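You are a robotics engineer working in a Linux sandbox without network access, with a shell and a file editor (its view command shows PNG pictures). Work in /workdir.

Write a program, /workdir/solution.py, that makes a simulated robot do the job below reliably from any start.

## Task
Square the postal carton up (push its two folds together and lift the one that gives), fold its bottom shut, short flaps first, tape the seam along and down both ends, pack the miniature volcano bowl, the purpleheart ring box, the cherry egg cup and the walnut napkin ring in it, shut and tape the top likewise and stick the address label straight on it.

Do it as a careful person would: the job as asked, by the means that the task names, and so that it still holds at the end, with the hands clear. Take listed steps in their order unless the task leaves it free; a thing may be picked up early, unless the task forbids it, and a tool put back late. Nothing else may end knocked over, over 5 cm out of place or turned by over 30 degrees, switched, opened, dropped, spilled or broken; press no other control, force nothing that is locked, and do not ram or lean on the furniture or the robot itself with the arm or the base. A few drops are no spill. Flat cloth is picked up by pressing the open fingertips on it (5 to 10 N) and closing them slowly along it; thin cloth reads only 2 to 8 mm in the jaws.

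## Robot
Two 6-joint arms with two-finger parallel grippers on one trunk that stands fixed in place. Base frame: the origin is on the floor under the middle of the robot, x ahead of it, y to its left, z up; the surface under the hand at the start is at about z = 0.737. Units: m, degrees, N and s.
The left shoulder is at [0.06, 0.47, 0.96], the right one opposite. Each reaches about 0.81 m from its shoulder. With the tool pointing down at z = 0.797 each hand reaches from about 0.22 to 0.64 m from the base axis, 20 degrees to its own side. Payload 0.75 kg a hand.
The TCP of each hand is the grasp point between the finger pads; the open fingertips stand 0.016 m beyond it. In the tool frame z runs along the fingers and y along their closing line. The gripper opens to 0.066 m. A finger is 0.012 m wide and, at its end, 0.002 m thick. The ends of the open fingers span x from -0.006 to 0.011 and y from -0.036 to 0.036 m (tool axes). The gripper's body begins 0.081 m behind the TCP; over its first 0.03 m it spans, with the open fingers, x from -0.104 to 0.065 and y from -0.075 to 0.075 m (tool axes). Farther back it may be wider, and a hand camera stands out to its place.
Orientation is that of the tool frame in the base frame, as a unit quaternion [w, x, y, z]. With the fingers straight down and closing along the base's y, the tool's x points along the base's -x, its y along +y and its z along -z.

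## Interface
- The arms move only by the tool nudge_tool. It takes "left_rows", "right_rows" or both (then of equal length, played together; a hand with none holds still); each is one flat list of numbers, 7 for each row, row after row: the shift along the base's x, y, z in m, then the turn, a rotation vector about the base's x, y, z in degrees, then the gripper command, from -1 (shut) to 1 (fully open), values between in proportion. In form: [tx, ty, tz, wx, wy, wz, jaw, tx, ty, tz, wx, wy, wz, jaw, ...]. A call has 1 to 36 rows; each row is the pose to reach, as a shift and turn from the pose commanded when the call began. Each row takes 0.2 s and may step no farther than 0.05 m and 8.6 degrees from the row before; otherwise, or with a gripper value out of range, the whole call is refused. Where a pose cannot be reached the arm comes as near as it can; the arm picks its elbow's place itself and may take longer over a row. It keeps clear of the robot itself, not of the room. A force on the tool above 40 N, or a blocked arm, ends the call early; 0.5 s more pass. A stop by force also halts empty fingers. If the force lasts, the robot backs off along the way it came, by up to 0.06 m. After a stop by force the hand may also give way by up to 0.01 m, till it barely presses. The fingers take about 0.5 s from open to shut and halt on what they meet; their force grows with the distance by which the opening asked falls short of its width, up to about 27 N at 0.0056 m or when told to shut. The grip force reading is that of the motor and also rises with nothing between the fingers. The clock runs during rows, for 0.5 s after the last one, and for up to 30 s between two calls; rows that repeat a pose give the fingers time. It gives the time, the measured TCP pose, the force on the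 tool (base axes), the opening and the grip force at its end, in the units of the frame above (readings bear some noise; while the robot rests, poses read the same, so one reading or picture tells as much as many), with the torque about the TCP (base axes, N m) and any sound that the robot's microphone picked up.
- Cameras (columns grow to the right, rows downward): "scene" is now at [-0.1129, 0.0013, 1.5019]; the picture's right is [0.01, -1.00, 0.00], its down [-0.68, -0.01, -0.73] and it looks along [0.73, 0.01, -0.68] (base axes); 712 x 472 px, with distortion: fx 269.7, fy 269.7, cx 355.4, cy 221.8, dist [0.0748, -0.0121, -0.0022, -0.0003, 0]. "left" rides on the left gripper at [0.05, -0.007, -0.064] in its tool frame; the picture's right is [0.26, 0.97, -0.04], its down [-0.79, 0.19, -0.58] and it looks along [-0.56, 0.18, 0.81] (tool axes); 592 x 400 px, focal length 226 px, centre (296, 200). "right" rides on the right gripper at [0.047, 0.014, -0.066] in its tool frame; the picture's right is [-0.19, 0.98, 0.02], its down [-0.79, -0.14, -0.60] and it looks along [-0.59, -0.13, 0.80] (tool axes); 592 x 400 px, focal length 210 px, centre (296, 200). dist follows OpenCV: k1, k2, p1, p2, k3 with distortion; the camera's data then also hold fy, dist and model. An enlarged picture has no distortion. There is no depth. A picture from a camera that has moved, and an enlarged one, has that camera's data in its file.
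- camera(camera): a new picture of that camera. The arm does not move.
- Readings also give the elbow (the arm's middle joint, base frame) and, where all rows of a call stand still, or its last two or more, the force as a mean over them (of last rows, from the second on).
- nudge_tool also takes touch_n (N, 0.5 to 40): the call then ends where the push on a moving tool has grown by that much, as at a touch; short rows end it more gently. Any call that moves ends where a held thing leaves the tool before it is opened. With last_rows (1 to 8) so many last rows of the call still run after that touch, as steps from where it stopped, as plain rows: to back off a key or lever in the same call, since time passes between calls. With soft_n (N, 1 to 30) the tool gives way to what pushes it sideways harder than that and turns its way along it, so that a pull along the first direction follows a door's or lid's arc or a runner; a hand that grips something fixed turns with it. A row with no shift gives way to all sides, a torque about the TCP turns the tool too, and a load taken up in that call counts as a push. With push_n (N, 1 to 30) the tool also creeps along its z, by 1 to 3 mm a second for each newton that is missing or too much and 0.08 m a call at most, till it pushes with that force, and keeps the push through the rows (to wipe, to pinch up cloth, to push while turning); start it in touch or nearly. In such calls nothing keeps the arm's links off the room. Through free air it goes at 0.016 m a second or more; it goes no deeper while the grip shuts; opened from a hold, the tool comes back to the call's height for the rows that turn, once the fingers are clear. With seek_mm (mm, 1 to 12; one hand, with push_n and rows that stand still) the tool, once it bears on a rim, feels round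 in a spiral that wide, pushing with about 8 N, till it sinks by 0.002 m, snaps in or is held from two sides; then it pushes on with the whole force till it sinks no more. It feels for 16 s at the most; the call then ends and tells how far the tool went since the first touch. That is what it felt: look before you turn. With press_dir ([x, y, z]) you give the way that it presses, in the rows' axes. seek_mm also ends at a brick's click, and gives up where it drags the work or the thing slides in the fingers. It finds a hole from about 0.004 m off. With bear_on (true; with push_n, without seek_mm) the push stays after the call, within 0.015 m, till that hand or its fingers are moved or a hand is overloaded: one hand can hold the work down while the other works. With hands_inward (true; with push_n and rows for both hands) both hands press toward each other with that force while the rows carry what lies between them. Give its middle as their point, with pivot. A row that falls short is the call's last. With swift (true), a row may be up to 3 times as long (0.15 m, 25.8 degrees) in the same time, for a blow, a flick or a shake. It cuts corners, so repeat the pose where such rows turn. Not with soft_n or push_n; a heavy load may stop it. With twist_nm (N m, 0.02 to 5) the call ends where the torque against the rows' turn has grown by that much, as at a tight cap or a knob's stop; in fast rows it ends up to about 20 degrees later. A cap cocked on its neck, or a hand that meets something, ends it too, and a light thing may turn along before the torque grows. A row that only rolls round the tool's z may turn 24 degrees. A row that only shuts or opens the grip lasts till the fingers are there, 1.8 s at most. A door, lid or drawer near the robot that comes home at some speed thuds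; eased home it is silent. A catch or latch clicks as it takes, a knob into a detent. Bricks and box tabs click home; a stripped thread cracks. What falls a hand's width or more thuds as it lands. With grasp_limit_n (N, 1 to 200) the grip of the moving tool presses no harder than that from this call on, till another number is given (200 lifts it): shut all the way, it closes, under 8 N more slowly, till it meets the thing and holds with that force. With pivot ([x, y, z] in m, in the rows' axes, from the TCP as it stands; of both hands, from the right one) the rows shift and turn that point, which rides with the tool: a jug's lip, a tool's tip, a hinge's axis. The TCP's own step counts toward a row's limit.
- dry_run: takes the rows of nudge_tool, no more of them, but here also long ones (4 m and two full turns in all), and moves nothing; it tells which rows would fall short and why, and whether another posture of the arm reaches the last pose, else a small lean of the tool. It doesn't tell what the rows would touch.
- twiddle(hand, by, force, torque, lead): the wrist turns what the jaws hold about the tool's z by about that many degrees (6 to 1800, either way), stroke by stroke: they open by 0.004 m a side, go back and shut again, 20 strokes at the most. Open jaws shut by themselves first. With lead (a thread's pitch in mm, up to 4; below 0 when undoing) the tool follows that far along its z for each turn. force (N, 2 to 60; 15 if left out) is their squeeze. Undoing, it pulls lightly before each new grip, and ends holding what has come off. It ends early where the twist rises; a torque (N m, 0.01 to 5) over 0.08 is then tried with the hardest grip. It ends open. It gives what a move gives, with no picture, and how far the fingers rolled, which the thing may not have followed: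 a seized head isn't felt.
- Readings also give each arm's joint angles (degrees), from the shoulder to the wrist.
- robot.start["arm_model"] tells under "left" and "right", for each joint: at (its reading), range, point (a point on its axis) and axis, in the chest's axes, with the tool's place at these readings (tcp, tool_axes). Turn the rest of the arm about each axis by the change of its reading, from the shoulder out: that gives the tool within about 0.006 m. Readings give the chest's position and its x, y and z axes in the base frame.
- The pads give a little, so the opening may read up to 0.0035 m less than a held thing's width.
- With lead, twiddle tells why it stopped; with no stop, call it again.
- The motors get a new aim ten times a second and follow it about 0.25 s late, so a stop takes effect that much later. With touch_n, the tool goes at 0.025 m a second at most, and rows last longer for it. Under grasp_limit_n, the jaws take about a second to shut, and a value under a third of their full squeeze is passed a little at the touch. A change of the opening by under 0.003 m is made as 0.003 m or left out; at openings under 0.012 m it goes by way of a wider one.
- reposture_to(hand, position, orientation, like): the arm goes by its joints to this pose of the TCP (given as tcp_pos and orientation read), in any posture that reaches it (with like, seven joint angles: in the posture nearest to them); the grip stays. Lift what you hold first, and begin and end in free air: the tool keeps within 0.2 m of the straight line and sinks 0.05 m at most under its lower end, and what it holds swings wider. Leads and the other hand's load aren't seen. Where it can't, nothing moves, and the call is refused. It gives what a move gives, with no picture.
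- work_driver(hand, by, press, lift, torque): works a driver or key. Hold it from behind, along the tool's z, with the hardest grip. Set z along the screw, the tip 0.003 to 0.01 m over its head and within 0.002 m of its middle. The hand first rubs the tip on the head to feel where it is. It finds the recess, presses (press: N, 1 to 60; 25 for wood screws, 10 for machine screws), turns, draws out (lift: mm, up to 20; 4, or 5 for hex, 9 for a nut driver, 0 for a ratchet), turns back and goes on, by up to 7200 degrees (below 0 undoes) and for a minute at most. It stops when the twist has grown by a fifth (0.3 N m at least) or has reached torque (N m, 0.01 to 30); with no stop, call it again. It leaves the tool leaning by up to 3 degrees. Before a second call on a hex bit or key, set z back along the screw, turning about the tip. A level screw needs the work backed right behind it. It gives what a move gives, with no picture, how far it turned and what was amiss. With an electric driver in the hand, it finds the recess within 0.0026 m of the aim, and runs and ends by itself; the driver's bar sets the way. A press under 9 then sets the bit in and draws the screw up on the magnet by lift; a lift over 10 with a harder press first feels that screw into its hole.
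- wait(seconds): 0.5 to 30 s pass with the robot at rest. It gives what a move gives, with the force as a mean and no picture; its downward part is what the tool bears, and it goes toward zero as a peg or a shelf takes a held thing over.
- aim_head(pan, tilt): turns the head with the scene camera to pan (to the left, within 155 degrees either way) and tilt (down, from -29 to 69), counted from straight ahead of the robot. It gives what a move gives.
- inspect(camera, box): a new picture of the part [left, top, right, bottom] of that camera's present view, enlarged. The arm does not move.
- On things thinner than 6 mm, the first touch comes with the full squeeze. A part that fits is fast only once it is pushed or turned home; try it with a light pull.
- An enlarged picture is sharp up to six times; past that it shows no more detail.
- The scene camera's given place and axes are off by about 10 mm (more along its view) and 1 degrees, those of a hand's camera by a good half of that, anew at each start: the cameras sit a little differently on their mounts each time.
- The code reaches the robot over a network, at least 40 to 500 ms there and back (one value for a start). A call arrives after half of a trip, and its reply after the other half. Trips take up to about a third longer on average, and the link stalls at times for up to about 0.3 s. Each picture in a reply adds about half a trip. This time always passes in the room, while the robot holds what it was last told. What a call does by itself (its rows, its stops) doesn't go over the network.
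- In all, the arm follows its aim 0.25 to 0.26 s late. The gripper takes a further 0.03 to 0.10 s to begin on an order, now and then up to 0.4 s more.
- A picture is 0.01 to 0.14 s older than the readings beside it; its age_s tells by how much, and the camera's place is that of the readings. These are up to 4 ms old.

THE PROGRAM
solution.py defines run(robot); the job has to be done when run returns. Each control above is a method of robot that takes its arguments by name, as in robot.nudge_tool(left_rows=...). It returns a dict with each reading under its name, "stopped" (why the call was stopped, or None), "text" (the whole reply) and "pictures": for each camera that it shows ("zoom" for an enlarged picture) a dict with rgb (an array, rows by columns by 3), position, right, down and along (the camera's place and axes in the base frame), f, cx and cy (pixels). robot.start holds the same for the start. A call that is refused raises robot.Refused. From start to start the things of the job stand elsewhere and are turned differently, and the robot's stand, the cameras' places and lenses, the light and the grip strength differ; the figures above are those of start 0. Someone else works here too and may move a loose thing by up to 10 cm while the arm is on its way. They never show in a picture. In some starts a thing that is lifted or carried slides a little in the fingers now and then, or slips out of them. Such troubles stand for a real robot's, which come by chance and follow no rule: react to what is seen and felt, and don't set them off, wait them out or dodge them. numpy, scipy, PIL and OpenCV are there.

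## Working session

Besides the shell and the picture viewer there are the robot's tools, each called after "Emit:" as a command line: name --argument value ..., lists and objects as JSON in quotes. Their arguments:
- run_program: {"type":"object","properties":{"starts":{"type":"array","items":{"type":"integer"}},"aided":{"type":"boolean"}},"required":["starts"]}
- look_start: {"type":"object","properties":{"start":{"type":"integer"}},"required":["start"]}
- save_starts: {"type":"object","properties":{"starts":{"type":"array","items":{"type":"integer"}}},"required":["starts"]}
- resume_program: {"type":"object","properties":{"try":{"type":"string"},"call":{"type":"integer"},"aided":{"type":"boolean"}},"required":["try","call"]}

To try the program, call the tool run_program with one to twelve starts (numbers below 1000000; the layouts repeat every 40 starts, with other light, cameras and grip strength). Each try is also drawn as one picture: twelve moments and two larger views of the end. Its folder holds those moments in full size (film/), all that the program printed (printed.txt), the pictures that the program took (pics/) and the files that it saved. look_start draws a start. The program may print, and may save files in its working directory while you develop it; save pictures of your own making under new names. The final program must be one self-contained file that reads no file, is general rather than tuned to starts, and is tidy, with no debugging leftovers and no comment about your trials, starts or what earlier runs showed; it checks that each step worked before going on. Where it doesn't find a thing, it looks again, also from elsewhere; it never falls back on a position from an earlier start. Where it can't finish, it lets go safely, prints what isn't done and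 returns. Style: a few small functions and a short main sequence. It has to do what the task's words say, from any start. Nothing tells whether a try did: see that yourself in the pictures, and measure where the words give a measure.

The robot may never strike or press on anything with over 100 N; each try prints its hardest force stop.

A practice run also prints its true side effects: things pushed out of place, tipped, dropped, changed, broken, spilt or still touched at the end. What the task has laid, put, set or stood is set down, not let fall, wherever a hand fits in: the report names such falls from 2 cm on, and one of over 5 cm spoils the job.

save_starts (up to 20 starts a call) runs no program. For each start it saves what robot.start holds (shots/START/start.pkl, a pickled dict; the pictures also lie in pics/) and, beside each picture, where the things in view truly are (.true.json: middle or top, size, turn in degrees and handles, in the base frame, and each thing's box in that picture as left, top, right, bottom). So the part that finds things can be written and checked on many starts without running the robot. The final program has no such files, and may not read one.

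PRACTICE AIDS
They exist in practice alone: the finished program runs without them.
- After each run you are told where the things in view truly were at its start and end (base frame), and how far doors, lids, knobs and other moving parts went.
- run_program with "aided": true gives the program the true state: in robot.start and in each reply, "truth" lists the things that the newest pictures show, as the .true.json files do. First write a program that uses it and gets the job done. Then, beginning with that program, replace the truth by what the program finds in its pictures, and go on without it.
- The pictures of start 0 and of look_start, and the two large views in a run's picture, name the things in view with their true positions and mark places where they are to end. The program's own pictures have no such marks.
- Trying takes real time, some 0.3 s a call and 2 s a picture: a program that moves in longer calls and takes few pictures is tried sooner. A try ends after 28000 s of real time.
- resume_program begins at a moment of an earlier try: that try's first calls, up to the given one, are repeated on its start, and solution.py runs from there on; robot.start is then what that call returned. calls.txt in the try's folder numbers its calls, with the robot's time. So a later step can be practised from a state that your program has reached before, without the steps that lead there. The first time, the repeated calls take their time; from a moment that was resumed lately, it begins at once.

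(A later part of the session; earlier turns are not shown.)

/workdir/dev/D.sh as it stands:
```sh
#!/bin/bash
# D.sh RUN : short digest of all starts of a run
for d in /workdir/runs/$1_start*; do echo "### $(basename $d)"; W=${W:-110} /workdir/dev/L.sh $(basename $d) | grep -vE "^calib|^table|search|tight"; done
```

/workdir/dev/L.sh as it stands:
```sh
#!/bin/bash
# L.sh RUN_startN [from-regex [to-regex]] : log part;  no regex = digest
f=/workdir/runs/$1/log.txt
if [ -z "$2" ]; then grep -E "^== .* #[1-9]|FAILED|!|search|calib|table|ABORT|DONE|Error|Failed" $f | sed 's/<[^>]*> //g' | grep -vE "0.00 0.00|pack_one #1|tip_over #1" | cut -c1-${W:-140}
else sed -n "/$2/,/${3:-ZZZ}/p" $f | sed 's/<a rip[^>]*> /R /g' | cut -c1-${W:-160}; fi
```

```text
truly, at the start (base frame, m): postal carton middle [0.393, -0.131, 0.75], turned -91.0 degrees; miniature volcano bowl middle [0.33, 0.233, 0.759], turned 82.0 degrees; postal carton inside top [0.348, -0.13, 0.827], turned -91.0 degrees; purpleheart ring box middle [0.464, 0.083, 0.768], turned -94.0 degrees; cherry egg cup middle [0.438, 0.19, 0.768], turned -106.0 degrees; walnut napkin ring middle [0.401, 0.093, 0.764], turned -101.0 degrees; address label middle [0.634, 0.105, 0.823], turned -111.0 degrees; postal carton left bottom flap middle [0.308, -0.098, 0.756], turned to 0.0 degrees (shut 90.0, open 0.0); postal carton front bottom flap middle [0.304, -0.128, 0.75], turned to 0.0 degrees (shut 90.0, open 0.0); postal carton left wall middle [0.393, -0.101, 0.756], turned to 2.0 degrees (shut 90.0, open 0.0); postal carton back bottom flap middle [0.3, -0.278, 0.759], turned to 0.0 degrees (shut 90.0, open 0.0); jaw screw middle [0.461, 0.289, 0.782], turned 178.0 degrees; postal carton back wall middle [0.389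, -0.28, 0.759], turned to 178.0 degrees (shut 90.0, open 0.0); postal carton left top flap middle [0.478, -0.103, 0.756], turned to 0.0 degrees (shut 90.0, open 0.0); postal carton front top flap middle [0.481, -0.133, 0.75], turned to 0.0 degrees (shut 90.0, open 0.0); postal carton back top flap middle [0.478, -0.283, 0.759], turned to 0.0 degrees (shut 90.0, open 0.0)
truly, at the end (base frame, m): postal carton middle [0.439, -0.02, 0.8], turned -17.0 degrees; miniature volcano bowl middle [0.381, -0.047, 0.766], turned 96.0 degrees; postal carton inside top [0.416, -0.093, 0.756], turned -17.0 degrees; purpleheart ring box middle [0.443, -0.064, 0.774], turned -108.0 degrees; cherry egg cup middle [0.399, -0.11, 0.772], turned 40.0 degrees; walnut napkin ring middle [0.456, -0.143, 0.771], turned 88.0 degrees; address label middle [0.431, -0.064, 0.853], turned -108.0 degrees; dovetail jaw middle [0.437, 0.485, 0.762], turned -47.0 degrees; dovetail jaw middle [0.454, 0.575, 0.762], turned 28.0 degrees; screw rack middle [0.507, 0.288, 0.767], turned -92.0 degrees; red tape gun middle [0.543, -0.445, 0.777], turned 18.0 degrees; red hex key middle [0.607, 0.285, 0.805], turned -92.0 degrees; dovetail jaw middle [0.53, 0.637, 0.762], turned 77.0 degrees; postal carton back top flap middle [0.408, -0.131, 0.851], turned to 90.2 degrees (shut 90.0, open 0.0); postal carton back wall middle [0.397, -0.168, 0.801], turned to 91.2 degrees (shut 90.0, open 0.0); postal carton right top flap middle [0.483, -0.115, 0.847], turned to 90.0 degrees (shut 90.0, open 0.0)
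truly, parts that move: postal carton left bottom flap turns from 90 (shut) to 0 (open) degrees: 0 at the start, 0 to 156.8 on the way, 89.7 at the end; postal carton front bottom flap turns from 90 (shut) to 0 (open) degrees: 0 at the start, 0 to 90.5 on the way, 90 at the end; postal carton left wall turns from 90 (shut) to 0 (open) degrees: 2 at the start, 2 to 135 on the way, 88.8 at the end; postal carton back bottom flap turns from 90 (shut) to 0 (open) degrees: 0 at the start, -9.1 to 90.6 on the way, 90 at the end; postal carton back wall turns from 90 (shut) to 0 (open) degrees: 178 at the start, 45 to 178 on the way, 91.2 at the end; postal carton left top flap turns from 90 (shut) to 0 (open) degrees: 0 at the start, 0 to 150.2 on the way, 90 at the end; postal carton front top flap turns from 90 (shut) to 0 (open) degrees: 0 at the start, -35 to 90.3 on the way, 90.3 at the end; postal carton back top flap turns from 90 (shut) to 0 (open) degrees: 0 at the start, -45.9 to 90.3 on the way, 90.2 at the end

start 234: the program ran to its end; ended at 1601 s after 863 calls; force stops 0; side effects: none; picture: runs/111_start234/film.png
truly, at the start (base frame, m): postal carton middle [0.466, -0.022, 0.733], turned -86.0 degrees; miniature volcano bowl middle [0.312, 0.231, 0.741], turned -6.0 degrees; postal carton inside top [0.422, -0.025, 0.809], turned -86.0 degrees; purpleheart ring box middle [0.437, 0.229, 0.752], turned -38.0 degrees; cherry egg cup middle [0.321, 0.101, 0.75], turned 165.0 degrees; walnut napkin ring middle [0.469, 0.133, 0.747], turned 71.0 degrees; address label middle [0.574, 0.185, 0.806], turned -86.0 degrees; jaw screw middle [0.416, 0.317, 0.765], turned -161.0 degrees; jaw screw middle [0.459, 0.331, 0.765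], turned -161.0 degrees; postal carton left bottom flap middle [0.38, 0.003, 0.739], turned to 0.0 degrees (shut 90.0, open 0.0); postal carton front bottom flap middle [0.378, -0.027, 0.733], turned to 0.0 degrees (shut 90.0, open 0.0); jaw screw middle [0.503, 0.346, 0.765], turned -161.0 degrees; postal carton back bottom flap middle [0.387, -0.177, 0.742], turned to 0.0 degrees (shut 90.0, open 0.0); postal carton left wall middle [0.464, 0.008, 0.739], turned to 2.0 degrees (shut 90.0, open 0.0); screw rack middle [0.503, 0.346, 0.749], turned -71.0 degrees; postal carton back wall middle [0.476, -0.171, 0.742], turned to 178.0 degrees (shut 90.0, open 0.0)
truly, at the end (base frame, m): postal carton middle [0.416, -0.042, 0.783], turned -15.0 degrees; miniature volcano bowl middle [0.361, -0.08, 0.748], turned 124.0 degrees; purpleheart ring box middle [0.42, -0.088, 0.758], turned -55.0 degrees; cherry egg cup middle [0.377, -0.142, 0.756], turned -70.0 degrees; walnut napkin ring middle [0.436, -0.164, 0.754], turned -50.0 degrees; address label middle [0.405, -0.088, 0.836], turned -106.0 degrees; dovetail jaw middle [0.38, 0.524, 0.744], turned 11.0 degrees; jaw screw middle [0.416, 0.317, 0.765], turned -161.0 degrees; jaw screw middle [0.459, 0.331, 0.765], turned -161.0 degrees; jaw screw middle [0.503, 0.346, 0.765], turned -161.0 degrees; screw rack middle [0.503, 0.346, 0.749], turned -71.0 degrees; red hex key middle [0.598, 0.378, 0.788], turned -71.0 degrees; jaw screw middle [0.547, 0.361, 0.765], turned -161.0 degrees; dovetail jaw middle [0.327, 0.69, 0.744], turned 71.0 degrees; red tape gun middle [0.498, -0.373, 0.76], turned 40.0 degrees; postal carton back top flap middle [0.388, -0.155, 0.834], turned to 90.1 degrees (shut 90.0, open 0.0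)
truly, parts that move: postal carton left bottom flap turns from 90 (shut) to 0 (open) degrees: 0 at the start, 0 to 153.3 on the way, 89.7 at the end; postal carton front bottom flap turns from 90 (shut) to 0 (open) degrees: 0 at the start, -0.9 to 90.4 on the way, 90 at the end; postal carton back bottom flap turns from 90 (shut) to 0 (open) degrees: 0 at the start, -13.3 to 90.5 on the way, 90 at the end; postal carton left wall turns from 90 (shut) to 0 (open) degrees: 2 at the start, 2 to 135 on the way, 88.8 at the end; postal carton back wall turns from 90 (shut) to 0 (open) degrees: 178 at the start, 45 to 178 on the way, 91.2 at the end; postal carton left top flap turns from 90 (shut) to 0 (open) degrees: 0 at the start, 0 to 151.9 on the way, 90 at the end; postal carton front top flap turns from 90 (shut) to 0 (open) degrees: 0 at the start, -39.6 to 90.3 on the way, 90.3 at the end; postal carton back top flap turns from 90 (shut) to 0 (open) degrees: 0 at the start, -45.8 to 90.3 on the way, 90.1 at the end

start 236: the program ran to its end; ended at 1323 s after 726 calls; force stops 0; side effects: none; picture: runs/111_start236/film.png
truly, at the start (base frame, m): postal carton middle [0.348, -0.141, 0.74], turned -85.0 degrees; miniature volcano bowl middle [0.459, 0.031, 0.75], turned 154.0 degrees; postal carton inside top [0.304, -0.145, 0.817], turned -85.0 degrees; purpleheart ring box middle [0.366, 0.168, 0.759], turned 149.0 degrees; cherry egg cup middle [0.366, 0.07, 0.758], turned 24.0 degrees; walnut napkin ring middle [0.442, 0.109, 0.754], turned -91.0 degrees; address label middle [0.595, 0.055, 0.814], turned -104.0 degrees; jaw screw middle [0.45, 0.244, 0.772], turned -180.0 degrees; jaw screw middle [0.496, 0.244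, 0.772], turned -180.0 degrees; screw rack middle [0.496, 0.244, 0.757], turned -90.0 degrees; postal carton left wall middle [0.345, -0.111, 0.747], turned to 2.0 degrees (shut 90.0, open 0.0); postal carton left top flap middle [0.43, -0.103, 0.747], turned to 0.0 degrees (shut 90.0, open 0.0); jaw screw middle [0.542, 0.244, 0.772], turned -180.0 degrees; postal carton left bottom flap middle [0.261, -0.119, 0.747], turned to 0.0 degrees (shut 90.0, open 0.0); postal carton front bottom flap middle [0.26, -0.149, 0.74], turned to 0.0 degrees (shut 90.0, open 0.0); red hex key middle [0.596, 0.245, 0.795], turned -90.0 degrees
truly, at the end (base frame, m): postal carton middle [0.414, -0.039, 0.791], turned -15.0 degrees; miniature volcano bowl middle [0.361, -0.076, 0.757], turned 113.0 degrees; postal carton inside top [0.395, -0.113, 0.746], turned -15.0 degrees; purpleheart ring box middle [0.422, -0.087, 0.765], turned 93.0 degrees; cherry egg cup middle [0.377, -0.14, 0.763], turned 160.0 degrees; walnut napkin ring middle [0.441, -0.166, 0.761], turned 121.0 degrees; address label middle [0.404, -0.084, 0.843], turned -103.0 degrees; dovetail jaw middle [0.346, 0.52, 0.752], turned -29.0 degrees; dovetail jaw middle [0.461, 0.515, 0.752], turned 64.0 degrees; dovetail jaw middle [0.39, 0.633, 0.752], turned 29.0 degrees; red tape gun middle [0.426, -0.495, 0.767], turned 47.0 degrees; jaw screw middle [0.45, 0.244, 0.772], turned -180.0 degrees; jaw screw middle [0.496, 0.244, 0.772], turned -180.0 degrees; screw rack middle [0.496, 0.244, 0.757], turned -90.0 degrees; postal carton back top flap middle [0.389, -0.152, 0.841], turned to 90.2 degrees (shut 90.0, open 0.0); dovetail jaw middle [0.556, 0.583, 0.752], turned 93.0 degrees
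truly, parts that move: postal carton left wall turns from 90 (shut) to 0 (open) degrees: 2 at the start, 2 to 135 on the way, 88.2 at the end; postal carton left top flap turns from 90 (shut) to 0 (open) degrees: 0 at the start, 0 to 151.6 on the way, 90 at the end; postal carton left bottom flap turns from 90 (shut) to 0 (open) degrees: 0 at the start, 0 to 149.5 on the way, 89.7 at the end; postal carton front bottom flap turns from 90 (shut) to 0 (open) degrees: 0 at the start, -1.1 to 90.4 on the way, 90 at the end; postal carton back wall turns from 90 (shut) to 0 (open) degrees: 178 at the start, 45 to 178 on the way, 91.8 at the end; postal carton front top flap turns from 90 (shut) to 0 (open) degrees: 0 at the start, -35.4 to 90.3 on the way, 90.3 at the end; postal carton back top flap turns from 90 (shut) to 0 (open) degrees: 0 at the start, -44.4 to 90.3 on the way, 90.2 at the end; postal carton back bottom flap turns from 90 (shut) to 0 (open) degrees: 0 at the start, -11.4 to 90.4 on the way, 90 at the end
```

```bash
cd /workdir && dev/D.sh 111 | cut -c1-150
```

```text
### 111_start204
DONE
### 111_start208
  481 FAILED the egg cup was moved @925: 417 -39 791 yaw -9 tilt 90 a -1 tb-23
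== 9 pack_one #2 call 489 t 982 cpu 127
== 9 pack_one #3 call 516 t 1030 cpu 134
DONE
### 111_start217
  440 FAILED the volcano bowl was moved @929: 411 -45 791 yaw -14 tilt 90 a -1 tb-24
== 8 pack_one #2 call 468 t 851 cpu 123
DONE
### 111_start218
  !! centre box 15 37 -17 0
DONE
### 111_start224
  !! centre box 16 32 -17 0
DONE
### 111_start225
  !! centre box 17 39 -18 0
DONE
### 111_start227
  429 FAILED the volcano bowl was moved @925: 429 -50 785 yaw -21 tilt 90 a -1 tb-25
== 7 pack_one #2 call 437 t 817 cpu 117
== 7 pack_one #3 call 460 t 852 cpu 124
== 12 fold_long_flaps #1 call 633 t 1202 cpu 176
  !! centre box 29 64 -20 0
DONE
### 111_start232
  296 FAILED the tape gun hangs askew @1508: 421 -47 861 yaw 162 tilt 90 a 87 bb52 bl92
  !! limit 297 right 1 sing 99 3 7 0 47 4 125 3 _run_code:88/let_go:1651/lift_clear:1643
  ! 302 stopped in row 5 (right hand): the force on the tool passed its limit at 43 N (the readings are from a
== 4 tape #1 call 316 t 556 cpu 73
  !! fallen gun 459 -431 786 88 -47 0
  !! fallen gun 387 -375 736 0 0 100
  647 FAILED the tape gun is not in the hand @1507: 435 -19 787 yaw -18 tilt 90 a 89 bb90 br90 tb52 tr88 | r -
== 13 tape #1 call 657 t 1238 cpu 211
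  663 FAILED the tape gun is not in the hand @1507: 435 -19 787 yaw -18 tilt 90 a 89 bb90 br90 tr88 | r -5 -2 
== 13 tape #2 call 673 t 1262 cpu 214
  679 FAILED the tape gun is not in the hand @1507: 435 -19 787 yaw -18 tilt 90 a 89 bb90 br90 tb52 tr88 | r -
== 13 tape #3 call 689 t 1285 cpu 217
  695 FAILED the tape gun is not in the hand @1507: 435 -19 787 yaw -18 tilt 90 a 89 bb90 br90 tr88 | r -0 -0 
== 13 tape #4 call 705 t 1309 cpu 220
  711 FAILED the tape gun is not in the hand @1507: 435 -19 787 yaw -18 tilt 90 a 89 bb90 br90 tb52 tr88 | r -
== 13 tape #5 call 721 t 1333 cpu 223
  727 FAILED the tape gun is not in the hand @1507: 435 -19 787 yaw -18 tilt 90 a 89 bb90 br90 tb52 tr88 | r -
ABORT Traceback (most recent call last):
    raise Failed(reason)
<run_path>.Failed: the tape gun is not in the hand
### 111_start233
DONE
### 111_start234
  474 FAILED the volcano bowl was moved @929: 419 -48 783 yaw -18 tilt 90 a -1 tb-24
== 9 pack_one #2 call 502 t 943 cpu 124
== 13 tape #1 call 702 t 1317 cpu 170
DONE
### 111_start236
  521 FAILED the volcano bowl was moved @925: 427 -43 791 yaw -21 tilt 90 a -1 tb-23
== 10 pack_one #2 call 529 t 955 cpu 129
== 10 pack_one #3 call 547 t 980 cpu 134
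DONE
### 111_start237
  !! limit 153 right 1 sing 21 47 45 0 75 2 21 174 3/make_room:1084/shift_item:871/pick:813
  !! limit 163 right 1 sing 14 47 45 0 75 2 21 174 3/make_room:1084/shift_item:871/pick:822
  432 FAILED the napkin ring was moved @925: 425 -50 787 yaw -20 tilt 90 a 87 tb-24
== 8 pack_one #2 call 440 t 826 cpu 111
== 8 pack_one #3 call 462 t 861 cpu 118
  !! centre box 13 37 -16 0
DONE
```

```bash
cd /workdir && W=150 dev/L.sh 111_start232 "== 4 tape #0" "== 4 tape #1" | head -120
```

```text
== 4 tape #0 call 284 t 501 cpu 69
  285 tape gun 0.77 451 -440 -33 | e -2 -6 yaw -33
  288 tape gun 0.63 451 -440 -33 | e -2 -6 yaw -33
  295 0.18 held 125 56 139 rot 38 -4 -6 e 107 32 151
  296 FAILED the tape gun hangs askew @1508: 421 -47 861 yaw 162 tilt 90 a 87 bb52 bl92
  !! limit 297 right 1 sing 99 3 7 0 47 4 125 3 _run_code:88/let_go:1651/lift_clear:1643
  ! 302 stopped in row 5 (right hand): the force on the tool passed its limit at 43 N (the readings are from after the stop)
  314 carton 0.43 396 -125 -19 92 53 93 54 92 | e 2 -6 yaw 162 tilt 90 a 87 bb52 bl92
  315 carton 0.27 396 -125 -19 92 90 90 90 90 | e 2 -6 yaw 162 tilt 90 a 87 bb52 bl92
  covered -6 -5 -6 -6 -8 -24 -31 -37 -7 -5 -7 9
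  covered -1 -0 -2 0 0 -1 -0 1 2 1 1 1
== 4 tape #1 call 316 t 556 cpu 73
```

```bash
cd /workdir && cat src/g_tape.py
```

```text
ROLLER, NOSE, GRIP, TAIL = np.array([[0.141, -0.05, 0.029], [0.153, -0.05, 0], [-0.05, -0.017, 0.023], [-0.12, -0.017, 0.024]])
SIDES = [Pose(up * Z, turn(Y, -pitch) @ turn(X, roll)) for roll, pitch, up in ((0, 0, 0), (180, 4, 0.056), (-90, 20, 0.05), (90, 7, 0.045))]
GUN = Tool(np.array([0.142, 0.036, 0.136]), np.array([0.085, -0.02, 0.085]), 4.4)
DROOP = turn((4, 1, 2.5), -4.8) @ turn(Y, -48) @ turn(X, 180)
HELD = Pose(GUN.tip - DROOP @ ROLLER, DROOP)


def on_gun(gun, droop, slip=0.0):
    """The right hand on the handle of the tape gun, which has its nose on the table and droops by an angle."""
    return Pose(gun.p + gun.R @ (NOSE + turn(Y, droop) @ (GRIP - slip * X - NOSE)), tool_axes(-Z, gun.R[:, 0]), SHUT)


def wrist_within(arm, pose, sign):
    """The pose with the wrist rolled one way round, and short of its stop."""
    q = arm.angles(pose)
    if q is None:
        raise Failed("the tape gun is out of reach")
    sign = sign or np.sign(q[6])
    q[6] = sign * min(sign * q[6] % 360, 173)
    return pose._replace(R=arm.pose(q).R), sign


def gun_way(arm, gun, slip=0.0):
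    """The hand lifts the handle, and the gun droops in the fingers until the handle rests against the hand."""
    sign = wrist_within(arm, on_gun(gun, 0), 0)[1]
    way = [wrist_within(arm, on_gun(gun, droop, slip), sign)[0] for droop in (0, 12, 24, 36, 48)]
    return way + [above(way[-1], 0.04), above(way[0], 0.3)]


def topple_gun(g, gun):
    """Push the gun, which stands on its edge, over onto its plate."""
    start, end = (tip_at(gun.p + gun.R @ (0.037, 0.009, z) + 0.03 * Z, tool_axes(slope(X, -75), -X), SHUT) for z in (0.09, 0))
    g.approach("tape gun", right=above(start, 0.1))
    g.right.move(start, end, above(end), step=0.01)


def turn_gun_over(g, gun):
    """Let the gun hang from the end of its handle, and lay it down the other way."""
    along, arm = unit(gun.R[:, 0] * (1, 1, 0)), g.right
    hands = [Pose(gun.p + gun.R @ TAIL, turn(Z, yaw) @ tool_axes(slope(along, pitch), along), SHUT) for pitch in (-90, -115, -65) for yaw in (0, 15)]
    grip, hanging = max(([hand, shifted(hand, 0.14 * along + 0.32 * Z)] for hand in hands), key=partial(ease, arm))
    way = [Pose((0.56, -0.45, g.table) + turn(Y, angle) @ (TAIL - NOSE), tool_axes(slope(X, -90 + angle / 3), -X), SHUT) for angle in range(90, -1, -10)]
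    g.approach("tape gun", right=above(grip, 0.1)._replace(jaw=OPEN))
    arm.move(grip._replace(jaw=OPEN), grip, step=0.012, hold=3, grasp_limit_n=10)
    check_grip(arm, "tape gun", 0.012)
    arm.move(hanging, step=0.015)
    note(g, 'hanging', 'tape gun')  # dbg
    arm.swing(above(way[0], 0.05))
    arm.move(*way, way[-1]._replace(jaw=OPEN), step=0.012, hold=3)
    arm.move(above(arm.goal), grasp_limit_n=200)


def recover_gun(g):
    """Find the gun that has slipped from the hand, on whichever side it lies, and get it onto its plate."""
    for _ in range(4):
        g.swing(*PARK)
        last = g.things["tape gun"]
        thing = g.see("tape gun", [last._replace(shape=partial(placed, rigid_shape("tape gun"), side), place=(*last.place[:2], yaw))
                                   for side in SIDES for yaw in (0, 180)])
        gun = moved(thing.shape.args[1], thing.pose.R, 0 * Z, thing.pose.p)
        log('  !! fallen gun', fmt(gun.p * 1000), fmt(gun.R[:, 2] * 100))  # dbg
        if gun.R[2, 2] > 0.5:
            return gun
        (topple_gun if gun.R[2, 2] > -0.5 else turn_gun_over)(g, gun)
    raise Failed("the tape gun lies on the wrong side")


def take_gun(g):
    gun = recover_gun(g) if g.gun_out else g.see("tape gun").pose
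    if norm(gun.p - g.gun_home.p) > 0.04 and not g.gun_out:
        g.gun_home = gun
    way, arm = gun_way(g.right, gun), g.right
    g.approach("tape gun", right=above(way[0], 0.15)._replace(jaw=OPEN))
    arm.move(above(way[0], 0.045)._replace(jaw=0.6), free=True)
    arm.move(way[0]._replace(jaw=0.6), way[0], step=0.012, hold=3, grasp_limit_n=10)
    check_grip(arm, "tape gun", 0.012)
    arm.tool, g.gun_out = GUN, True
    arm.move(*way[1:6], step=0.015, hold=5)
    arm.move(*way[5:], step=0.02, grasp_limit_n=200)
    g.swing(*PARK)


def put_gun(g):
    way, arm = gun_way(g.right, g.gun_home, 0.012)[::-1], g.right
    arm.move(PARK[1]._replace(jaw=SHUT))
    arm.swing(way[0])
    arm.move(*way[1:3], step=0.02)
    arm.tool = FINGERS
    arm.move(*way[3:], step=0.012, grasp_limit_n=10)
    arm.move(way[-1]._replace(jaw=0.6), hold=2, grasp_limit_n=200)
    arm.move(above(arm.goal, 0.15))
    g.gun_out = False
    note(g, 'gun back', 'tape gun')  # dbg


def tidy_up(g):
    if g.gun_out:
        take_gun(g)
        put_gun(g)


def on_lid(box, along, across, force=0.0):
    """Both left fingers on the shut flaps, so far toward the robot and to the right."""
    return tip_at(box.lid - along * box.seam - across * box.left + 0.006 * Z, tool_axes(slope(-box.left, -30), -Z), 0.6, -force * Z)


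def see_shut(g, flaps):
    match, thing = g.look_closely("carton", [as_thing(g.carton._replace(flaps=flaps), g.table)])
    seen(g, 'carton', thing, match)  # dbg
    return as_carton(thing)


def hold_flaps(g):
    """Lay the left fingers across both long flaps, at the near end of the seam."""
    on = partial(on_lid, g.carton, 0.065)
    g.left.swing(above(on(0.03), 0.085))
    g.left.move(above(on(0.03), 0.06), free=True)
    g.left.move(above(on(0.03), 0.035), on(0.014, 8), on(0.014, 12), step=0.008)
    box = see_shut(g, 4 * [88])
    if min(box.flaps[::2]) < 72:
        raise Failed("the long flaps did not stay down")
    g.hoped, g.carton = [box._replace(flaps=g.carton.flaps)], box._replace(flaps=LEVEL)


def hold_box(g):
    """Move the left fingers to the left flap, clear of the tape."""
    on = partial(on_lid, g.carton, 0.015, -0.056)
    g.left.move(above(g.left.goal, 0.02), above(on(), 0.018), step=0.015, free=True)
    g.left.move(on(), on(13), step=0.008)


class Taping:
    """Steers the roller of the held gun by sight. Places are (toward the robot, right, up) from the middle of the lid."""

    def __init__(self, g):
        self.g, self.arm, self.held, self.error = g, g.right, HELD, np.zeros(6)
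        self.match, self.error = self.find(g.look(corners(self.model(*self.error)), 0.05))
        note_gun(self, self.match, True)  # dbg
        if self.match < 0.15 or norm(self.error[3:]) > 20:
            raise Failed("the tape gun hangs askew")
        self.adopt()
        hold_flaps(g)
        self.box = g.carton

    def find(self, shot, hiders=()):
        return fit(shot, self.model, np.zeros(6), (0.003, 0.003, 0.003, 8, 8, 8), (16, 8, 4, 2, 1), hiders)

    def adopt(self):
        """Take the way in which the gun was last seen to sit in the hand as given."""
        gun, arm = self.gun(self.error), self.arm
        self.held, self.error, self.fix = Pose((gun.p - arm.p) @ arm.R, arm.R.T @ gun.R), np.zeros(6), np.zeros(3)
        arm.tool = GUN._replace(tip=self.held.p + self.held.R @ ROLLER)

    def gun(self, error):
        """The gun's pose, if the hand is off by a shift and the gun has turned in it about its own axes."""
        R = self.arm.R @ Rot.from_rotvec(self.held.R @ np.radians(error[3:])).as_matrix()
        return Pose(self.arm.p + error[:3] + R @ self.held.p, R @ self.held.R)

    def model(self, *error):
        return placed(rigid_shape("tape gun"), self.gun(error))

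    def sight(self):
        """Look where the box is, and at which place the roller."""
        g, box = self.g, as_thing(self.g.carton, self.g.table)
        shot, hiders = g.look(corners([*self.model(*self.error), *box.parts[::3]]), 0.025), [corners(box.parts)]
        found = [fit(shot, self.model, guess, (0.002, 0.002, 0.002, 5, 5, 2.5), hiders=hiders) for guess in (self.error, np.zeros(6))]
        match, self.error = best_of(found if best_of(found)[0] > 0.7 * self.match else [*found, self.find(shot, hiders)])
        x, y, yaw = fit(shot, lambda *place: box.model(*place, *box.place[3:]), box.place[:3], (0.004, 0.004, 2), hiders=self.model(*self.error))[1]
        g.carton, gun = g.carton._replace(centre=np.array([x, y, g.carton.centre[2]]), yaw=yaw), self.gun(self.error)
        note_gun(self, match, False)  # dbg
        if match < 0.5 * self.match or norm(g.carton.centre - self.box.centre) > 0.02:
            raise Failed("the tape gun or the box gave way")
        return (gun.p + gun.R @ ROLLER - g.carton.lid) @ axes(-g.carton.seam)

    def pose(self, place, tilt, push=NO_PUSH):
        """The hand's pose for a place of the roller. The gun leans toward the robot by the tilt, as far as the arm allows."""
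        B = axes(-self.g.carton.seam)
        R = B @ turn(Y, tilt) @ np.column_stack([-Z, -X, Y]) @ turn(Y, max(0, tilt - 10) / 15) @ self.held.R.T
        pose = Pose(self.g.carton.lid + B @ (place + self.fix) - R @ self.arm.tool.tip, R, SHUT, B @ push)
        return pose if 20 < tilt < 60 or ease(self.arm, [pose]) > 0.6 else self.pose(place, tilt + np.sign(40 - tilt), push)

    def go(self, *steps, step=0.006):
        self.arm.move(*(self.pose(*s) for s in steps), step=step)

    def correct(self, place, normal=NO_PUSH, gain=1.0):
        """Look how far the roller is from a place, and allow for that from now on.

        Along a normal it is the push that counts, and behind the box only the way to the side can be seen."""
        arm, miss = self.arm, (self.sight() - place) * (Y if max(place[::2]) < 0 else 1)
        lag = (arm.p - arm.goal.p + (arm.R - arm.goal.R) @ arm.tool.tip) @ axes(-self.g.carton.seam)
        self.fix += gain * (normal * ((lag + miss) @ normal) - miss)
        log('miss', fmt(miss * 1000), 'lag', fmt(lag * 1000), 'fix', fmt(self.fix * 1000))  # dbg
        if np.abs(self.fix).max() > 0.07:
            raise Failed("the tape gun does not follow the seam")
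        return miss

    def aim(self, place, tilt):
        """Take the roller to a place in free air."""
        for _ in range(3):
            if norm(self.error[3:]) > 9:
                log('  adopt', fmt(self.error[3:]))  # dbg
                self.adopt()
            self.go((place, tilt), step=0.015)
            if norm(self.correct(place, gain=0.8) / (2, 1, 2)) < 0.004:
                break

    def set_on(self, place, tilt, normal, drift):
        """Bring the roller up to the card, so far aside as it drifts when it is pressed on."""
        self.aim(place + 0.018 * normal, tilt)
        self.fix[1] -= drift
        self.go((place, tilt))

    def roll(self, start, end, tilt, normal, force, stride):
        """Press the roller on and roll it in strides. Where it strays or sticks it is set on anew, since dragging would twist the gun."""
        places, way, k, drift = np.linspace(start, end, int(np.ceil(norm(end - start) / stride)) + 1), unit(end - start), 0, 0.0
        for _ in range(7):
            self.set_on(places[k] - (0.008 * way if k else 0), tilt, normal, drift)
            free, first = self.fix + drift * Y, k
            for k in range(first, len(places)):
                self.go((places[k], tilt, force * (0.2 * way - normal)))
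                miss = self.correct(places[k], normal, 0.7)
                astray = abs(miss[1]) > 0.006 or miss @ way < -0.012
                if astray:
                    break
            self.arm.move(shifted(self.arm.goal, axes(-self.g.carton.seam) @ normal * 0.012)._replace(push=NO_PUSH), step=0.006)
            self.fix += normal * ((free - self.fix) @ normal) if not astray else free - self.fix
            if not astray:
                return
            k, drift = max(k - 1, 0), drift + np.clip(0.7 * miss[1], -0.004, 0.004) * (k == first)
        raise Failed("the tape gun does not follow the seam")


def tape(g):
    """Hold the long flaps down, roll tape up the far end, along the seam and down the near end, and cut it there."""
    def at(along, height):
        return np.array([along, 0.003 if along < 0 else 0.0015 if height > 0 else -0.0015, height])
    take_gun(g)
    t, end = Taping(g), LONG / 2 + BOARD + 0.012
    t.go((at(-0.14, 0.03) + 0.14 * Y, 6), step=0.02)
    t.aim(at(-0.14, 0.025), 6)
    t.roll(at(-end, -0.048), at(-end, -0.006), 6, -X, 4.5, 0.021)
    t.go((at(-end - 0.015, 0.028), 6))
    t.roll(at(-0.095, 0.012), at(-0.01, 0.012), 6, Z, 6.5, 0.03)
    hold_box(g)
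    t.roll(at(-0.02, 0.012), at(0.098, 0.012), 6, Z, 6.5, 0.03)
    t.go((at(0.1, 0.026), 15), (at(0.11, 0.03), 60), (at(end + 0.025, 0.026), 84), step=0.012)
    g.left.move(g.left.goal._replace(push=g.left.goal.push - 4 * g.carton.seam))
    t.roll(at(end, -0.014), at(end, -0.052), 84, X, 5, 0.022)
    t.go((at(end, -0.052), 59, -2 * X), (at(end, -0.052), 44, -2 * X), (at(end - 0.005, -0.052), 33, -2 * X))
    t.go((at(0.16, -0.05), 30), (at(0.16, 0.08), 30), step=0.015)
    g.left.move(g.left.goal._replace(push=-10 * Z), above(g.left.goal))
    put_gun(g)


def covered(shot, box, start, end, slack):
    """Whether a strip that is more orange than the card runs all the way between two places of the box, give or take some sideways."""
    line = box.lid + np.linspace(start, end, 12) @ [box.seam, Z]

    def orange(*offsets):
        return sample(shot.tone, shot.pixel(line[:, None] + np.outer(offsets, box.left))).mean(1) @ (0, 1, 1)
    marks = max((orange(c - 0.014, c - 0.008, c + 0.008, c + 0.014) - orange(c - 0.045, c - 0.035, c + 0.035, c + 0.045)
                 for c in np.linspace(-slack, slack, 9)), key=np.mean)
    log('  covered', fmt(marks * 100))  # dbg
    return np.sort(marks)[1] > 0.15


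def taped(g):
    """Look at the seam and the near end with the head, and at the far end with the right hand's camera."""
    box, end = see_shut(g, LEVEL), LONG / 2 + BOARD
    shot = g.look(corners(g.things["carton"].parts[::3]), 0.02)
    if not (covered(shot, box, (0.098, 0), (-0.098, 0), 0.005) & covered(shot, box, (-end, -0.008), (-end, -0.045), 0.005)):
        return False
    g.carton = box
    centre_box(g)
    box, side = g.carton, heading(g.carton.yaw - 35)
    g.right.swing(Pose(box.lid + end * box.seam + 0.055 * side + 0.04 * Z, tool_axes(slope(box.left, -78), side), OPEN))
    shot = g.look(box.lid + end * box.seam - 0.03 * Z, 0.09, "right")
    g.swing(*PARK)
    return covered(shot, box, (end, -0.018), (end, -0.036), 0.02)
```

```bash
cd /workdir && W=150 dev/L.sh 111_start232 "== 4 tape #1" "== 5" | head -20; W=150 dev/L.sh 111_start232 "== 13 tape #0" "zzz" | head -60; ls runs/ | tail -3; sed -n 284,300p runs/111_start232/calls.txt | cut -c1-200
```

```text
== 4 tape #1 call 316 t 556 cpu 73
  search tape gun 0.09 0.77
  319 tape gun 0.69 459 -431 242 | e -30 8 yaw -119 TILT 90
  !! fallen gun 459 -431 786 88 -47 0
  321 tape gun 0.64 459 -432 242 | e -30 7 yaw -119 TILT 90
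  search tape gun 0.10 0.69
  326 tape gun 0.71 387 -375 220 | e -1 -5 yaw -139
  !! fallen gun 387 -375 736 0 0 100
  328 tape gun 0.68 387 -375 220 | e -1 -5 yaw -139
  334 0.64 held 144 33 134 rot 6 -2 2 e 0 8 -0
  338 carton 0.36 397 -117 -19 93 86 88 89 90 | e 2 -6 yaw 162 tilt 90 a 88 bb90 bf84 bl90 br90
  341 0.66 e -5 8 -0 box -4 6 -1 TRUE -143 0 30 miss -4 -1 6 lag -4 0 6 fix 4 1 -5
  343 0.62 e -7 8 0 box -4 6 -1 TRUE -140 4 -55 miss -0 2 -0 lag -5 2 -2 fix 4 -1 -5
<rip>   346 0.59 e -8 8 0 box -4 5 -1 TRUE -119 1 -53 miss -0 -0 -0 lag 7 -0 1 fix 8 -1 -5
<rip>   348 0.59 e -8 8 -0 box -3 5 -1 TRUE -119 -2 -32 miss -0 -3 -0 lag 5 -0 2 fix 12 1 -5
<rip>   350 0.63 e -8 9 0 box -4 5 -1 TRUE -119 -0 -12 miss -0 -0 -0 lag 4 0 1 fix 15 1 -5
  354 0.66 e -2 6 1 box -4 6 -1 TRUE -99 3 22 miss -2 -0 -6 lag -4 0 -0 fix 5 1 0
<rip>   357 0.67 e -5 7 1 box -3 6 1 TRUE -88 -0 12 miss 5 -3 -0 lag 2 0 0 fix 2 3 1
<rip>   359 0.67 e -5 7 -0 box -3 6 1 TRUE -65 3 13 miss -0 1 -0 lag 0 -1 0 fix 2 2 1
<rip>   361 0.66 e -6 7 -0 box -3 6 1 TRUE -36 3 13 miss -1 1 -0 lag -0 -1 -0 fix 2 2 1
== 13 tape #0 call 639 t 1210 cpu 204
  search tape gun 0.04 0.71
  642 tape gun 0.41 508 -440 199 | e 65 0 yaw -35
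  644 tape gun 0.42 508 -439 199 | e 65 1 yaw -35
  647 FAILED the tape gun is not in the hand @1507: 435 -19 787 yaw -18 tilt 90 a 89 bb90 br90 tb52 tr88 | r -2 -0 -3 F -2 -0 1 g 0
  655 carton 0.45 413 -99 -19 89 52 89 54 88 | e 1 -7 yaw -18 tilt 90 a 89 tb52
  656 carton 0.23 413 -98 -19 89 90 90 90 90 | e 1 -6 yaw -18 tilt 90 a 89 tb52
  covered -4 -5 -7 -7 -26 -31 -32 -29 -6 -4 -6 5
  covered -1 -2 0 2 1 2 0 -1 0 -0 -1 20
== 13 tape #1 call 657 t 1238 cpu 211
  658 tape gun 0.42 508 -439 199 | e 65 1 yaw -35
  660 tape gun 0.42 508 -439 199 | e 65 1 yaw -35
  663 FAILED the tape gun is not in the hand @1507: 435 -19 787 yaw -18 tilt 90 a 89 bb90 br90 tr88 | r -5 -2 -4 F -4 1 1 g 0
  671 carton 0.44 413 -99 -19 89 52 89 54 88 | e 1 -7 yaw -18 tilt 90 a 89 tb52
  672 carton 0.24 414 -98 -19 89 90 90 90 90 | e 2 -6 yaw -18 tilt 90 a 89 tb52
  covered -6 -5 -5 -7 -23 -35 -33 -29 -7 -6 -4 4
  covered 1 -0 0 1 -2 -0 -1 1 1 1 0 17
== 13 tape #2 call 673 t 1262 cpu 214
  674 tape gun 0.42 508 -439 199 | e 65 1 yaw -35
  676 tape gun 0.41 508 -439 199 | e 65 1 yaw -35
  679 FAILED the tape gun is not in the hand @1507: 435 -19 787 yaw -18 tilt 90 a 89 bb90 br90 tb52 tr88 | r -4 -1 -2 F -4 -1 0 g 0
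  687 carton 0.44 413 -99 -18 89 52 89 54 88 | e 1 -7 yaw -18 tilt 90 a 89 tb52
  688 carton 0.23 414 -98 -19 89 90 90 90 90 | e 2 -6 yaw -18 tilt 90 a 89 tb52
  covered -5 -6 -9 -6 -26 -32 -33 -31 -4 -5 -5 7
  covered -1 1 0 -0 1 -2 0 0 1 1 1 17
== 13 tape #3 call 689 t 1285 cpu 217
  690 tape gun 0.42 508 -439 199 | e 65 1 yaw -35
  692 tape gun 0.42 508 -439 199 | e 65 1 yaw -35
  695 FAILED the tape gun is not in the hand @1507: 435 -19 787 yaw -18 tilt 90 a 89 bb90 br90 tr88 | r -0 -0 -5 F -1 -0 0 g 0
  703 carton 0.44 413 -99 -18 89 52 89 55 88 | e 1 -7 yaw -18 tilt 90 a 89 tb52
  704 carton 0.24 414 -98 -19 89 90 90 90 90 | e 2 -6 yaw -18 tilt 90 a 89 tb52
  covered -5 -6 -6 -6 -25 -32 -32 -29 -6 -5 -2 4
  covered 1 1 0 0 1 -0 -1 -0 2 0 -0 17
== 13 tape #4 call 705 t 1309 cpu 220
  706 tape gun 0.42 508 -439 199 | e 65 1 yaw -35
  708 tape gun 0.42 508 -439 199 | e 65 1 yaw -35
  711 FAILED the tape gun is not in the hand @1507: 435 -19 787 yaw -18 tilt 90 a 89 bb90 br90 tb52 tr88 | r -3 1 -3 F -0 0 2 g 0
  719 carton 0.44 413 -99 -18 89 52 89 54 88 | e 1 -7 yaw -18 tilt 90 a 89 tb52
  720 carton 0.24 414 -98 -19 89 90 90 90 90 | e 2 -6 yaw -18 tilt 90 a 89 tb52
  covered -6 -3 -6 -6 -24 -34 -32 -29 -3 -7 -5 5
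  covered 1 -0 1 -0 0 1 2 1 2 2 1 18
== 13 tape #5 call 721 t 1333 cpu 223
  722 tape gun 0.42 508 -439 199 | e 65 1 yaw -35
  724 tape gun 0.42 508 -439 199 | e 65 1 yaw -35
  727 FAILED the tape gun is not in the hand @1507: 435 -19 787 yaw -18 tilt 90 a 89 bb90 br90 tb52 tr88 | r -3 1 -4 F -3 -0 1 g 0
  735 carton 0.44 413 -99 -19 89 52 89 54 88 | e 1 -7 yaw -18 tilt 90 a 89 tb52
  736 carton 0.23 414 -99 -19 89 90 90 90 90 | e 2 -6 yaw -18 tilt 90 a 89 tb52
  covered -5 -3 -7 -6 -23 -33 -29 -30 -6 -6 -6 5
  covered 0 1 0 1 2 2 1 1 1 -1 -1 16
ABORT Traceback (most recent call last):
  File "solution.py", line 1814, in run
    for g.k in range(g.k, min(STOP, len(JOB))): until(g, *JOB[g.k][1:])
                                                ~~~~~^^^^^^^^^^^^^^^^^^
  File "solution.py", line 1681, in until
    raise Failed(reason)
<run_path>.Failed: the tape gun is not in the hand

111_start234
111_start236
111_start237
284 500.7 s inspect
285 502.9 s inspect
286 507.5 s nudge_tool
287 508.2 s nudge_tool
288 508.3 s inspect
289 509.8 s nudge_tool
290 514.0 s nudge_tool
291 518.5 s nudge_tool
292 520.9 s nudge_tool
293 525.3 s nudge_tool
294 526.0 s nudge_tool
295 526.0 s inspect
296 526.4 s inspect
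297 528.6 s nudge_tool
298 530.0 s nudge_tool
299 534.2 s nudge_tool
300 535.1 s nudge_tool
```

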